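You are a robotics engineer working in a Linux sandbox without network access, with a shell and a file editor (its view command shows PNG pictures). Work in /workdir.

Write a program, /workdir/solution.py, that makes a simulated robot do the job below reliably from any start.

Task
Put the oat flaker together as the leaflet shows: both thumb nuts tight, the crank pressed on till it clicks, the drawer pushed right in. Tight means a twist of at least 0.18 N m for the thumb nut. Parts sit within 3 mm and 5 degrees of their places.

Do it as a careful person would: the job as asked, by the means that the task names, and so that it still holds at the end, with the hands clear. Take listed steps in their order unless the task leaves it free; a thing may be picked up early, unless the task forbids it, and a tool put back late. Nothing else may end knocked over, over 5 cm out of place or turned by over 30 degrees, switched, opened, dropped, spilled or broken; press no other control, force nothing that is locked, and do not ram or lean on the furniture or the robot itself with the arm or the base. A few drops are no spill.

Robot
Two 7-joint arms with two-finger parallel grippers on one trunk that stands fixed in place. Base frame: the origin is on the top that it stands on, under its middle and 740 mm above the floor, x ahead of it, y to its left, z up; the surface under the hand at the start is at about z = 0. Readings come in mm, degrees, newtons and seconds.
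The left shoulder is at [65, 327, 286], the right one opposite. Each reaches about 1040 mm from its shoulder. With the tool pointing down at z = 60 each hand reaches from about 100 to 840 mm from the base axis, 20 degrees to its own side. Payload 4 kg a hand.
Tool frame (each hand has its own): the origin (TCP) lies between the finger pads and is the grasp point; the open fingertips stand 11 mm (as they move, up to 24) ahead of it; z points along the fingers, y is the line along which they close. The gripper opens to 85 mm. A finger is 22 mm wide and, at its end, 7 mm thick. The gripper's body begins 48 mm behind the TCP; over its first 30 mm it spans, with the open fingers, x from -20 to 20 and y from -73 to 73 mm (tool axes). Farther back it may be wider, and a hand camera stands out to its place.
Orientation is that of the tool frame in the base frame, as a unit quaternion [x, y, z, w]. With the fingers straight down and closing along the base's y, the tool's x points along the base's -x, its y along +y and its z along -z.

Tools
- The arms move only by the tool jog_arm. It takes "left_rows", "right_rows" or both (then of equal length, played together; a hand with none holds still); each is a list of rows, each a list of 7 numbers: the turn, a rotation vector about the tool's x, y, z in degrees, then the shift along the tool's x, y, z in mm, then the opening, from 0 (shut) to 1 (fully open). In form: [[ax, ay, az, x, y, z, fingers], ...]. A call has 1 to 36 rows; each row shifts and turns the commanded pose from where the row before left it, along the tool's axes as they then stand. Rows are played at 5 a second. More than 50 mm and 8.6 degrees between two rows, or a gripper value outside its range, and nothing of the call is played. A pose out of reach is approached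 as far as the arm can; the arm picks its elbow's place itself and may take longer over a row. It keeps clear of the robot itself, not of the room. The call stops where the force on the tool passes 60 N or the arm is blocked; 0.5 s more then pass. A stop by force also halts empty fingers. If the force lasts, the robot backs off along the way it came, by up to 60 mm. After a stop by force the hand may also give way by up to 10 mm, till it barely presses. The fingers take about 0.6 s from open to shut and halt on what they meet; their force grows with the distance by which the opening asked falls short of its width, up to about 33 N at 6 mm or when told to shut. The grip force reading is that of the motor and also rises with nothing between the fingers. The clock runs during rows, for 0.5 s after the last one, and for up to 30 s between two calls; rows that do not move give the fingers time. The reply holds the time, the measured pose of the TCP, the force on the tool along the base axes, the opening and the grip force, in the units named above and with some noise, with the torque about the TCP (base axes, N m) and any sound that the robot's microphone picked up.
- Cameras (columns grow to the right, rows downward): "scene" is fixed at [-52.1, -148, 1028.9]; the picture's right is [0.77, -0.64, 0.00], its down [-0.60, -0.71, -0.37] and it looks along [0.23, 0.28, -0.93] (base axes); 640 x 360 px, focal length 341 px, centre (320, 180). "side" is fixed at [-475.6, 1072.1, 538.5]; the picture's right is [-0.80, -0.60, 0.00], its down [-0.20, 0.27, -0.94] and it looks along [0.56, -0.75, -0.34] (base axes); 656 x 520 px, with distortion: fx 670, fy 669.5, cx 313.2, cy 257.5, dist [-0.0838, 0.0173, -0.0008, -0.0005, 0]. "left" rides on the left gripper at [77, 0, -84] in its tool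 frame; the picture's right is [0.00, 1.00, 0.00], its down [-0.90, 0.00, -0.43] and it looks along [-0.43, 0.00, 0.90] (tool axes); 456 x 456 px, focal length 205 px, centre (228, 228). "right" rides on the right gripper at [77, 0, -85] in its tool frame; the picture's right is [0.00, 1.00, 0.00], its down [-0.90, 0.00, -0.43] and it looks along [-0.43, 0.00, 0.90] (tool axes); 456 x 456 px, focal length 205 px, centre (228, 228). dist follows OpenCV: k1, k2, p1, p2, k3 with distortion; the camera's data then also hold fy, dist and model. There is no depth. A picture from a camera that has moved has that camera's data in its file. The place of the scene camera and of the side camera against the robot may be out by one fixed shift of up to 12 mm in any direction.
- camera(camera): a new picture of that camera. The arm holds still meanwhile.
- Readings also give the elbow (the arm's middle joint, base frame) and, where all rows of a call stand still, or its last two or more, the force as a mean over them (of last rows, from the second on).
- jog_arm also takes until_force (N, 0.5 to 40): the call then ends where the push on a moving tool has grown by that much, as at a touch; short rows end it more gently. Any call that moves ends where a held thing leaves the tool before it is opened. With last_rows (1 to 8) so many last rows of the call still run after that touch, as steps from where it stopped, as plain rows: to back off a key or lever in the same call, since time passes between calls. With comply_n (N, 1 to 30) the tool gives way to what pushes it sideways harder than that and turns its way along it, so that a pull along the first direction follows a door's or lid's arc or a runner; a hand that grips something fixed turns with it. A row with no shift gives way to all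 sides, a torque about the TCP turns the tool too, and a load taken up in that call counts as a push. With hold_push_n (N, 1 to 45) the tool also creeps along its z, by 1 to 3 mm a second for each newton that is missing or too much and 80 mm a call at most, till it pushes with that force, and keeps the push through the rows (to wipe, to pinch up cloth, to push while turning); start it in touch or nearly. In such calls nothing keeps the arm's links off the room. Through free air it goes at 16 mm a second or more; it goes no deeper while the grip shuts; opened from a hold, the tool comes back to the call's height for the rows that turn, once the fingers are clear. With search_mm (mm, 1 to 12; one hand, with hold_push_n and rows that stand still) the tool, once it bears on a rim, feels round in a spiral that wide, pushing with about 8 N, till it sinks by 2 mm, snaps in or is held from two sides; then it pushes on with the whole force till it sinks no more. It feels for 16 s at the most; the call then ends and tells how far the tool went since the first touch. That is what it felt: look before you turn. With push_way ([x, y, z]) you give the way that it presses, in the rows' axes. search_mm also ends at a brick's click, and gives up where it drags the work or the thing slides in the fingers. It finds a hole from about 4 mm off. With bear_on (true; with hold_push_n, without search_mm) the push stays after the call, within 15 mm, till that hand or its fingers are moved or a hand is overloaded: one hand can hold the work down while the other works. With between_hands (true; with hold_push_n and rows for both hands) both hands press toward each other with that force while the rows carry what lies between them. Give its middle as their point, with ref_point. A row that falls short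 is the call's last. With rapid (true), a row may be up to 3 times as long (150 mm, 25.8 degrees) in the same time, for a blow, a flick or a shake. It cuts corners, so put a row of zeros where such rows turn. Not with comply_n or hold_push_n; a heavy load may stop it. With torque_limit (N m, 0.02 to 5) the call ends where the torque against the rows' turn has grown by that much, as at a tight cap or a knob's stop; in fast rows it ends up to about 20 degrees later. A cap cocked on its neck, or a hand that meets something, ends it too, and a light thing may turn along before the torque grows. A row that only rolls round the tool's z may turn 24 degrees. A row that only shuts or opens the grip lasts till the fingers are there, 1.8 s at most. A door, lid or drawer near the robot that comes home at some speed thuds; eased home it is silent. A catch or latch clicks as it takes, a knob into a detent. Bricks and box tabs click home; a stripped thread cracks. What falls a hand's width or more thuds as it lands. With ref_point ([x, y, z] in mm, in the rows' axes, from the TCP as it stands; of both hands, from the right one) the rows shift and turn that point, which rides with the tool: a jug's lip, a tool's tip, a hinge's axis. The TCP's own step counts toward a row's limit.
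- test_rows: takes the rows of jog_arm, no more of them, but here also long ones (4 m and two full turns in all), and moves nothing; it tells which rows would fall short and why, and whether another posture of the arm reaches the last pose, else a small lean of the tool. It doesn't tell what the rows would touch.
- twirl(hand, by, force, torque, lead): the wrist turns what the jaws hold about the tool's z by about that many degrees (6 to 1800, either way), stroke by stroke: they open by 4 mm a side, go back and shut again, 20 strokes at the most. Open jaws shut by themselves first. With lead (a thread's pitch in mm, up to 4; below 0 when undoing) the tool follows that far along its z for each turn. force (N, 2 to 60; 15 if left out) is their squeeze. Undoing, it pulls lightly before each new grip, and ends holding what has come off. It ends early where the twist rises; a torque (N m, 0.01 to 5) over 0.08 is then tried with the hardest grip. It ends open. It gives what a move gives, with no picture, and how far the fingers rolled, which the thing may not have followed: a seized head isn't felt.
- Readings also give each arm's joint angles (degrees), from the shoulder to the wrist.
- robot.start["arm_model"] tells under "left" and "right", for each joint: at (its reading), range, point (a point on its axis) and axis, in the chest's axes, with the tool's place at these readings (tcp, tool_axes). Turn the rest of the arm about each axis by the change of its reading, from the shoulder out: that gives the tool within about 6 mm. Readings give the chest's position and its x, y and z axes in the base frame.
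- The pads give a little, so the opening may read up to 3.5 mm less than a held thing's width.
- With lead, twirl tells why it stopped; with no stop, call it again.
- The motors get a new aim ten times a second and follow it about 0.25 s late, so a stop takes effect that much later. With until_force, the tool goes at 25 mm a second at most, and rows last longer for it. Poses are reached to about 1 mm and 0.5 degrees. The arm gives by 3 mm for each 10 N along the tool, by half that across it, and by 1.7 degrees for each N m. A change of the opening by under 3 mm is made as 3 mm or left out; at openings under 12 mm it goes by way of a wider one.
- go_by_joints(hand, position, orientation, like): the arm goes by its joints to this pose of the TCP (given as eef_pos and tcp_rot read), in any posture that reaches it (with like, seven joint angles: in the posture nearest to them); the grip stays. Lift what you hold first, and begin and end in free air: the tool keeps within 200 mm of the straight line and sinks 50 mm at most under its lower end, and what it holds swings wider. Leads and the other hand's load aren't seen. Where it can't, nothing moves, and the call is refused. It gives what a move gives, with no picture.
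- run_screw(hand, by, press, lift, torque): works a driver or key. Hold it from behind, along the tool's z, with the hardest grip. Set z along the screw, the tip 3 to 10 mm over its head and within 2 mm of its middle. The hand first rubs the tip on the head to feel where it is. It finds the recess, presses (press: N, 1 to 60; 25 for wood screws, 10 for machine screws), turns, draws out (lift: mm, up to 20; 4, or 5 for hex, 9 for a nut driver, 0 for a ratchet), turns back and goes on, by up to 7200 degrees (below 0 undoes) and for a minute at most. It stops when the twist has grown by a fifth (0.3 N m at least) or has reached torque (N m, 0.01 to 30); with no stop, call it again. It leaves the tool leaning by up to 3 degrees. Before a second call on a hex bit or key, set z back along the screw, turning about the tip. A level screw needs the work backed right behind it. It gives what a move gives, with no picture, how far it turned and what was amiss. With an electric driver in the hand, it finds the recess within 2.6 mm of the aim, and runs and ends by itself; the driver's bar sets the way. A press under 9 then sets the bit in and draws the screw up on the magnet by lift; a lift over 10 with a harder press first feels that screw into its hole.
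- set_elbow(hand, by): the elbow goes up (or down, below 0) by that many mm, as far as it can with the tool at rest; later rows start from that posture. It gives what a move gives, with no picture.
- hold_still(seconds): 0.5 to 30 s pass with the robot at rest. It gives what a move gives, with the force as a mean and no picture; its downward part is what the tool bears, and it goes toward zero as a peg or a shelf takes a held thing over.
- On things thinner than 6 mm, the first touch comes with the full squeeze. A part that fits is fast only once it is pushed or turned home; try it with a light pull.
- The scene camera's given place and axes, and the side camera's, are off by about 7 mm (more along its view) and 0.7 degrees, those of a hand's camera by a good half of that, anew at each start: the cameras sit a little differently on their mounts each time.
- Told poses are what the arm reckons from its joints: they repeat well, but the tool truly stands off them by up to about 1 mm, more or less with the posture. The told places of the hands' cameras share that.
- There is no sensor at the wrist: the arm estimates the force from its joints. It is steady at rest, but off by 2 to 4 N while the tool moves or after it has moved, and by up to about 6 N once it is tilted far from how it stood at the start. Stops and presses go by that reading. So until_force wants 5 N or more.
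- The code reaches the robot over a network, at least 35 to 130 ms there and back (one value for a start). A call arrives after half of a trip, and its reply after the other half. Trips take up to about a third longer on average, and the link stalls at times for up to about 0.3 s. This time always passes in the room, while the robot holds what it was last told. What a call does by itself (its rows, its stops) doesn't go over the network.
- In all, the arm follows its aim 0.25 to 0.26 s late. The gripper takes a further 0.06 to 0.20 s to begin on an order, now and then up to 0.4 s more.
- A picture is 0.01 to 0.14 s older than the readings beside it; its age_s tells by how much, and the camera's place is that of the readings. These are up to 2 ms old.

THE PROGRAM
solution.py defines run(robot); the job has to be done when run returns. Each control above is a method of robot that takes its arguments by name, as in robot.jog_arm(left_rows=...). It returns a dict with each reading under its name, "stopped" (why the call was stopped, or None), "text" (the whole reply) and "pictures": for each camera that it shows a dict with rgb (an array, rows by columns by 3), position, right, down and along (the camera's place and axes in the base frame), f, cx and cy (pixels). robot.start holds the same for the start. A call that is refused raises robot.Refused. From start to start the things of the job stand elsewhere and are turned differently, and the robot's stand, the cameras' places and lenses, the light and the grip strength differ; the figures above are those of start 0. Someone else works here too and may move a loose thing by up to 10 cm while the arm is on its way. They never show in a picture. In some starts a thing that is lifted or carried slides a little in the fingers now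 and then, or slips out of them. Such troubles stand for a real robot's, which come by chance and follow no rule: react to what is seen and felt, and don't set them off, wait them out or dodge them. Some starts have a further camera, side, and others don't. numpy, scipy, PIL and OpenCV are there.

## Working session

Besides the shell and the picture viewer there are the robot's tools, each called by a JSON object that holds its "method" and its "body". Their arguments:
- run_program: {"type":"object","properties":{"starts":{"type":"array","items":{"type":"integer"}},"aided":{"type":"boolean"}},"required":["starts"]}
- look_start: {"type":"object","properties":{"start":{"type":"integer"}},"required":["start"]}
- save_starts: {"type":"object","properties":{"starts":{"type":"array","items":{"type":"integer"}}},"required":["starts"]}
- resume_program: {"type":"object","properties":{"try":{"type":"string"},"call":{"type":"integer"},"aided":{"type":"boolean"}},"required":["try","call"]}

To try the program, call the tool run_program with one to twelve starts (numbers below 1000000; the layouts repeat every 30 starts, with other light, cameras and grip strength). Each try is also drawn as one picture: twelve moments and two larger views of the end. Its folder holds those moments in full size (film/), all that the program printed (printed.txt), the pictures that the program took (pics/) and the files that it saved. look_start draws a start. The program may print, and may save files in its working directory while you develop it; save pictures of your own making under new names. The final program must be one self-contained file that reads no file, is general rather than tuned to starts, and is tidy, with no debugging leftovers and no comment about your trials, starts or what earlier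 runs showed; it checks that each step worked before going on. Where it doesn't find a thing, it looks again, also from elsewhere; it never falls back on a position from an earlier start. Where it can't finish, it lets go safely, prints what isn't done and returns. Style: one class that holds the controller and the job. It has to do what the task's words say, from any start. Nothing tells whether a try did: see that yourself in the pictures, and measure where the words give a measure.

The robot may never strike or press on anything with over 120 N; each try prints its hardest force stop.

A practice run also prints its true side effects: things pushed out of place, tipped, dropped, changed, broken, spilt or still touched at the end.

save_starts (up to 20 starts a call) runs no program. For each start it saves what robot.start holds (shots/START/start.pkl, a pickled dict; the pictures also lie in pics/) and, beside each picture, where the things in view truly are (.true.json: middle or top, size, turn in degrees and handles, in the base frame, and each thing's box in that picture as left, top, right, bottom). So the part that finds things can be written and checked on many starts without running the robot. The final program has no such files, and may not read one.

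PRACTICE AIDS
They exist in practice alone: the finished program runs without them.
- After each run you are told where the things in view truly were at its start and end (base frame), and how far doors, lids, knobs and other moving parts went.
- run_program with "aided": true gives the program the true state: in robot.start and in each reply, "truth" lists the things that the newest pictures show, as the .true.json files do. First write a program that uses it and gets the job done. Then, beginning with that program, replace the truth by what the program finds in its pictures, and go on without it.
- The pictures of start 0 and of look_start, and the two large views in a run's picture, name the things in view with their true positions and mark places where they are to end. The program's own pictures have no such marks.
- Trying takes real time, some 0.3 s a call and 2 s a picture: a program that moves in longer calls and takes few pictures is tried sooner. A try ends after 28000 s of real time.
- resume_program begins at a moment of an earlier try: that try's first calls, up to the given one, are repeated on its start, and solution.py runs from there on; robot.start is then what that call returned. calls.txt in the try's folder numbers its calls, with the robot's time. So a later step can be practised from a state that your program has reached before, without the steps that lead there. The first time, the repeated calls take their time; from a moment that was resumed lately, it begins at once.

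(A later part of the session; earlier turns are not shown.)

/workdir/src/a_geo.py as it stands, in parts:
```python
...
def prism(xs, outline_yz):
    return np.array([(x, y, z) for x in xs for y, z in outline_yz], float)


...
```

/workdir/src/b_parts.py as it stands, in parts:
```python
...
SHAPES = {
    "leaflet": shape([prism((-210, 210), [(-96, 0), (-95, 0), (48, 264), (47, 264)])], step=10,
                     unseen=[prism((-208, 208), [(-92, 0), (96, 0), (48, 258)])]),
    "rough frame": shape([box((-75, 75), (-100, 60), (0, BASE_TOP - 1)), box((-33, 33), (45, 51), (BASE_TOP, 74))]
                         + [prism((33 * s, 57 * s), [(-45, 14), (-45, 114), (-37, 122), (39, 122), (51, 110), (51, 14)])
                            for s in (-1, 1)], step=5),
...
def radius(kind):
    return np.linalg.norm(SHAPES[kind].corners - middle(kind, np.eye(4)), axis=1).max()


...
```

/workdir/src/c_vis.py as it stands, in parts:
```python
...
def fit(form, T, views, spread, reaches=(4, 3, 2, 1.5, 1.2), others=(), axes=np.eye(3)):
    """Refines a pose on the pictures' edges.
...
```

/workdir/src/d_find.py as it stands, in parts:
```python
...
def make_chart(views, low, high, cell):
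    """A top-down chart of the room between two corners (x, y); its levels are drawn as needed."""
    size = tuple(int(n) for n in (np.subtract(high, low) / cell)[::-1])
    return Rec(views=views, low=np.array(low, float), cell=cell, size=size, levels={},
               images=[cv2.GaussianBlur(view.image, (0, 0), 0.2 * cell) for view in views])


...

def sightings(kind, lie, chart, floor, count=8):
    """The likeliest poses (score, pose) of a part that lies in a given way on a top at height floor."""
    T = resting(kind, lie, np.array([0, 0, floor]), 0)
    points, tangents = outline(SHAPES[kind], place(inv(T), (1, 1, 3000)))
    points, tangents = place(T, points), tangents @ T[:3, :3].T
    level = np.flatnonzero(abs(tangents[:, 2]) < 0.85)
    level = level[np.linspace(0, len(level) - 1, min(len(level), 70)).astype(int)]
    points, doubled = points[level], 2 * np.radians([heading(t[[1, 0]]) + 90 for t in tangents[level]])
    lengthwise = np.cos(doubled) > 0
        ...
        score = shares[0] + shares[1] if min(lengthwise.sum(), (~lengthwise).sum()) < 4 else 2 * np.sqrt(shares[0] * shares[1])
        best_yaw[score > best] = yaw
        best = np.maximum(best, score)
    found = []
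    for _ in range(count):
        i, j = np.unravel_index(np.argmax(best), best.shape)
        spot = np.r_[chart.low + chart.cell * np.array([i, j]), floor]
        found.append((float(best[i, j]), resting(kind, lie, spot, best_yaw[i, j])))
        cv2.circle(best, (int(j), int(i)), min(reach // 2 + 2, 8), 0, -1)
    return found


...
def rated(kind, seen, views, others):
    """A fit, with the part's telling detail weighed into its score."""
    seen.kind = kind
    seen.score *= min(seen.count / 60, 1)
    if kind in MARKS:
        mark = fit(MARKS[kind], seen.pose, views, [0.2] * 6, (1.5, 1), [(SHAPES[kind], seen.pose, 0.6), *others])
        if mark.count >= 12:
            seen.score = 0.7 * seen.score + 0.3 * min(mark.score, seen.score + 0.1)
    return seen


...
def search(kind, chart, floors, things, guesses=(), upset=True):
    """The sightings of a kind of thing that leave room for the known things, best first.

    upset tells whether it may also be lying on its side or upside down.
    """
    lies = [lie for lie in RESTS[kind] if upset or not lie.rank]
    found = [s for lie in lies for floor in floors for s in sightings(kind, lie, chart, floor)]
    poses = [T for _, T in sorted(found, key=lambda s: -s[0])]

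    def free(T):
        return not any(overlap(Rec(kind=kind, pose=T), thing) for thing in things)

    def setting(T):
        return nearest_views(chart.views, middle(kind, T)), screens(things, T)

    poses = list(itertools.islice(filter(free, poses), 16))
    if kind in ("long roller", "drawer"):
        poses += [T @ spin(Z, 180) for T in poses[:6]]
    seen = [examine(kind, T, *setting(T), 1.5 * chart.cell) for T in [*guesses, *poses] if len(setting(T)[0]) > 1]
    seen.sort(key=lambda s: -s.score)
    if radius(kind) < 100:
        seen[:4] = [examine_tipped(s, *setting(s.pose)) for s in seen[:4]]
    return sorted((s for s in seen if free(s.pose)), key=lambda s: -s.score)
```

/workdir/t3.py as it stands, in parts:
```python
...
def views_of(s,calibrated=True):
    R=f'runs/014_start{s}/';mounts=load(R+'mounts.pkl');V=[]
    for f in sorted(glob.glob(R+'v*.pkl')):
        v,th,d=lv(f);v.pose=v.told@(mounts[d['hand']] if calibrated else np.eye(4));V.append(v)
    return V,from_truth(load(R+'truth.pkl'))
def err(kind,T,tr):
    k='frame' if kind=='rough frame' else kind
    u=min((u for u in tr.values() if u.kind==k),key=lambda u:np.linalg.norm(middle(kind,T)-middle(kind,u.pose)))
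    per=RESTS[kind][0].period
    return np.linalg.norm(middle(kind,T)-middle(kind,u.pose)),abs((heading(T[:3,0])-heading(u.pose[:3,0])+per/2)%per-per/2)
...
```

```bash
cd /workdir && python - <<'E'
p='src/b_parts.py';s=open(p).read()
s=s.replace("unseen=[prism((-208, 208), [(-92, 0), (96, 0), (48, 258)])]","unseen=[prism((-190, 190), [(-82, 24), (-60, 24), (56, 236), (34, 236)]),\n                             prism((-30, 30), [(-82, 0), (96, 0), (34, 236)])]")
open(p,'w').write(s)
p='src/d_find.py';s=open(p).read()
s=s.replace("min(reach // 2 + 2, 8)","min(reach // 2 + 2, int(20 / chart.cell) + 1)").replace("floor, count=8):","floor, count):")
s=s.replace("    found = [s for lie in lies for floor in floors for s in sightings(kind, lie, chart, floor)]","    count = max(30 // (len(lies) * len(floors)), 6)\n    found = [s for lie in lies for floor in floors for s in sightings(kind, lie, chart, floor, count)]")
s=s.replace("filter(free, poses), 16)","filter(free, poses), 24)")
open(p,'w').write(s)
E
python - <<'E'
from t3 import *
for s in (0,1,2,5,9,10,11,13,27):
    U,tr=views_of(s,False);U=U[:12];kind='leaflet';th=[];out=[]
    ch={c:make_chart(U,(-60,-600),(760,660),c) for c in (4,8)}
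    for kind,c in (('board',4),('board',4),('rough frame',4),('leaflet',8)):
        r=search(kind,ch[c],[0],th);th.append(r[0]);E=[(x.score,)+err(kind,x.pose,tr) for x in r];bad=[e for e in E if e[1]>20 or e[2]>10]
        out.append('%.2f(%.0f,%.0f)'%E[0]+'|%.2f'%bad[0][0])
    print(s,*out)
E
```

```text
0 0.51(1,0)|0.32 0.46(3,0)|0.29 0.44(2,0)|0.30 0.71(4,1)|0.27
1 0.52(1,0)|0.35 0.48(2,0)|0.26 0.44(3,0)|0.27 0.84(3,0)|0.51
2 0.48(1,0)|0.35 0.40(7,0)|0.31 0.36(4,0)|0.25 0.66(6,0)|0.34
5 0.50(2,0)|0.32 0.47(2,0)|0.29 0.39(2,1)|0.26 0.68(5,0)|0.45
9 0.48(2,0)|0.35 0.46(2,0)|0.35 0.27(5,1)|0.21 0.47(4,0)|0.32
10 0.62(2,0)|0.43 0.26(15,0)|0.24 0.45(2,1)|0.23 0.60(12,0)|0.39
11 0.47(4,0)|0.33 0.43(4,0)|0.28 0.38(6,0)|0.29 0.63(9,2)|0.28
13 0.52(1,0)|0.41 0.40(3,1)|0.32 0.44(3,0)|0.31 0.59(5,0)|0.43
27 0.37(2,1)|0.29 0.36(4,0)|0.24 0.33(7,0)|0.17 0.55(111,179)|0.55
```

```bash
cd /workdir && python - <<'E'
p='src/d_find.py';s=open(p).read()
s=s.replace('''    seen.score *= min(seen.count / 60, 1)
''','''    if radius(kind) > 100:
        singly = [fit(SHAPES[kind], seen.pose, [view], (3, 3, 3, 0.2, 0.2, 0.4), (3, 2, 1.2, 1), others) for view in views]
        seen.score = sum(f.score * f.count for f in singly) / max(sum(f.count for f in singly), 1)
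    seen.score *= min(seen.count / max(60, 1.5 * radius(kind)), 1)
''').replace('''    """A fit, with the part's telling detail weighed into its score."""''','''    """A fit with its score weighed by how much of the thing is in sight, and by its telling detail.

    Large things are sought before the cameras' mounts are known, so each picture gets some play.
    """''')
open(p,'w').write(s)
E
cat > t6.py <<'E'
from t3 import *
for s in (0,1,2,5,9,10,11,13,27):
    U,tr=views_of(s,False);U=U[:12];kind='leaflet';th=[];out=[]
    ch={c:make_chart(U,(-60,-600),(760,660),c) for c in (4,8)}
    for kind,c in (('board',4),('board',4),('rough frame',4),('leaflet',8)):
        r=search(kind,ch[c],[0],th);th.append(r[0]);E=[(x.score,)+err(kind,x.pose,tr) for x in r];bad=[e for e in E if e[1]>20 or e[2]>10]
        out.append('%.2f(%.0f,%.0f)'%E[0]+'|%.2f'%bad[0][0])
    print(s,*out)
E
python t6.py
```

```text
0 0.66(1,0)|0.47 0.58(3,0)|0.47 0.60(2,0)|0.37 0.89(4,1)|0.32
1 0.74(1,0)|0.45 0.71(2,0)|0.45 0.62(3,0)|0.40 0.91(3,0)|0.49
2 0.64(1,0)|0.42 0.54(7,0)|0.42 0.59(4,0)|0.32 0.84(6,0)|0.45
5 0.70(2,0)|0.43 0.64(2,0)|0.37 0.56(2,1)|0.38 0.89(5,0)|0.58
9 0.64(2,0)|0.41 0.58(2,0)|0.38 0.41(5,1)|0.26 0.75(4,0)|0.45
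10 0.74(2,0)|0.50 0.47(2,2)|0.40 0.61(2,1)|0.24 0.78(12,0)|0.56
11 0.61(4,0)|0.40 0.56(4,0)|0.40 0.56(6,0)|0.41 0.65(9,2)|0.26
13 0.73(1,0)|0.47 0.63(3,1)|0.42 0.62(3,0)|0.44 0.80(5,0)|0.47
27 0.57(2,1)|0.45 0.45(4,0)|0.34 0.42(7,0)|0.20 0.58(10,1)|0.27
```

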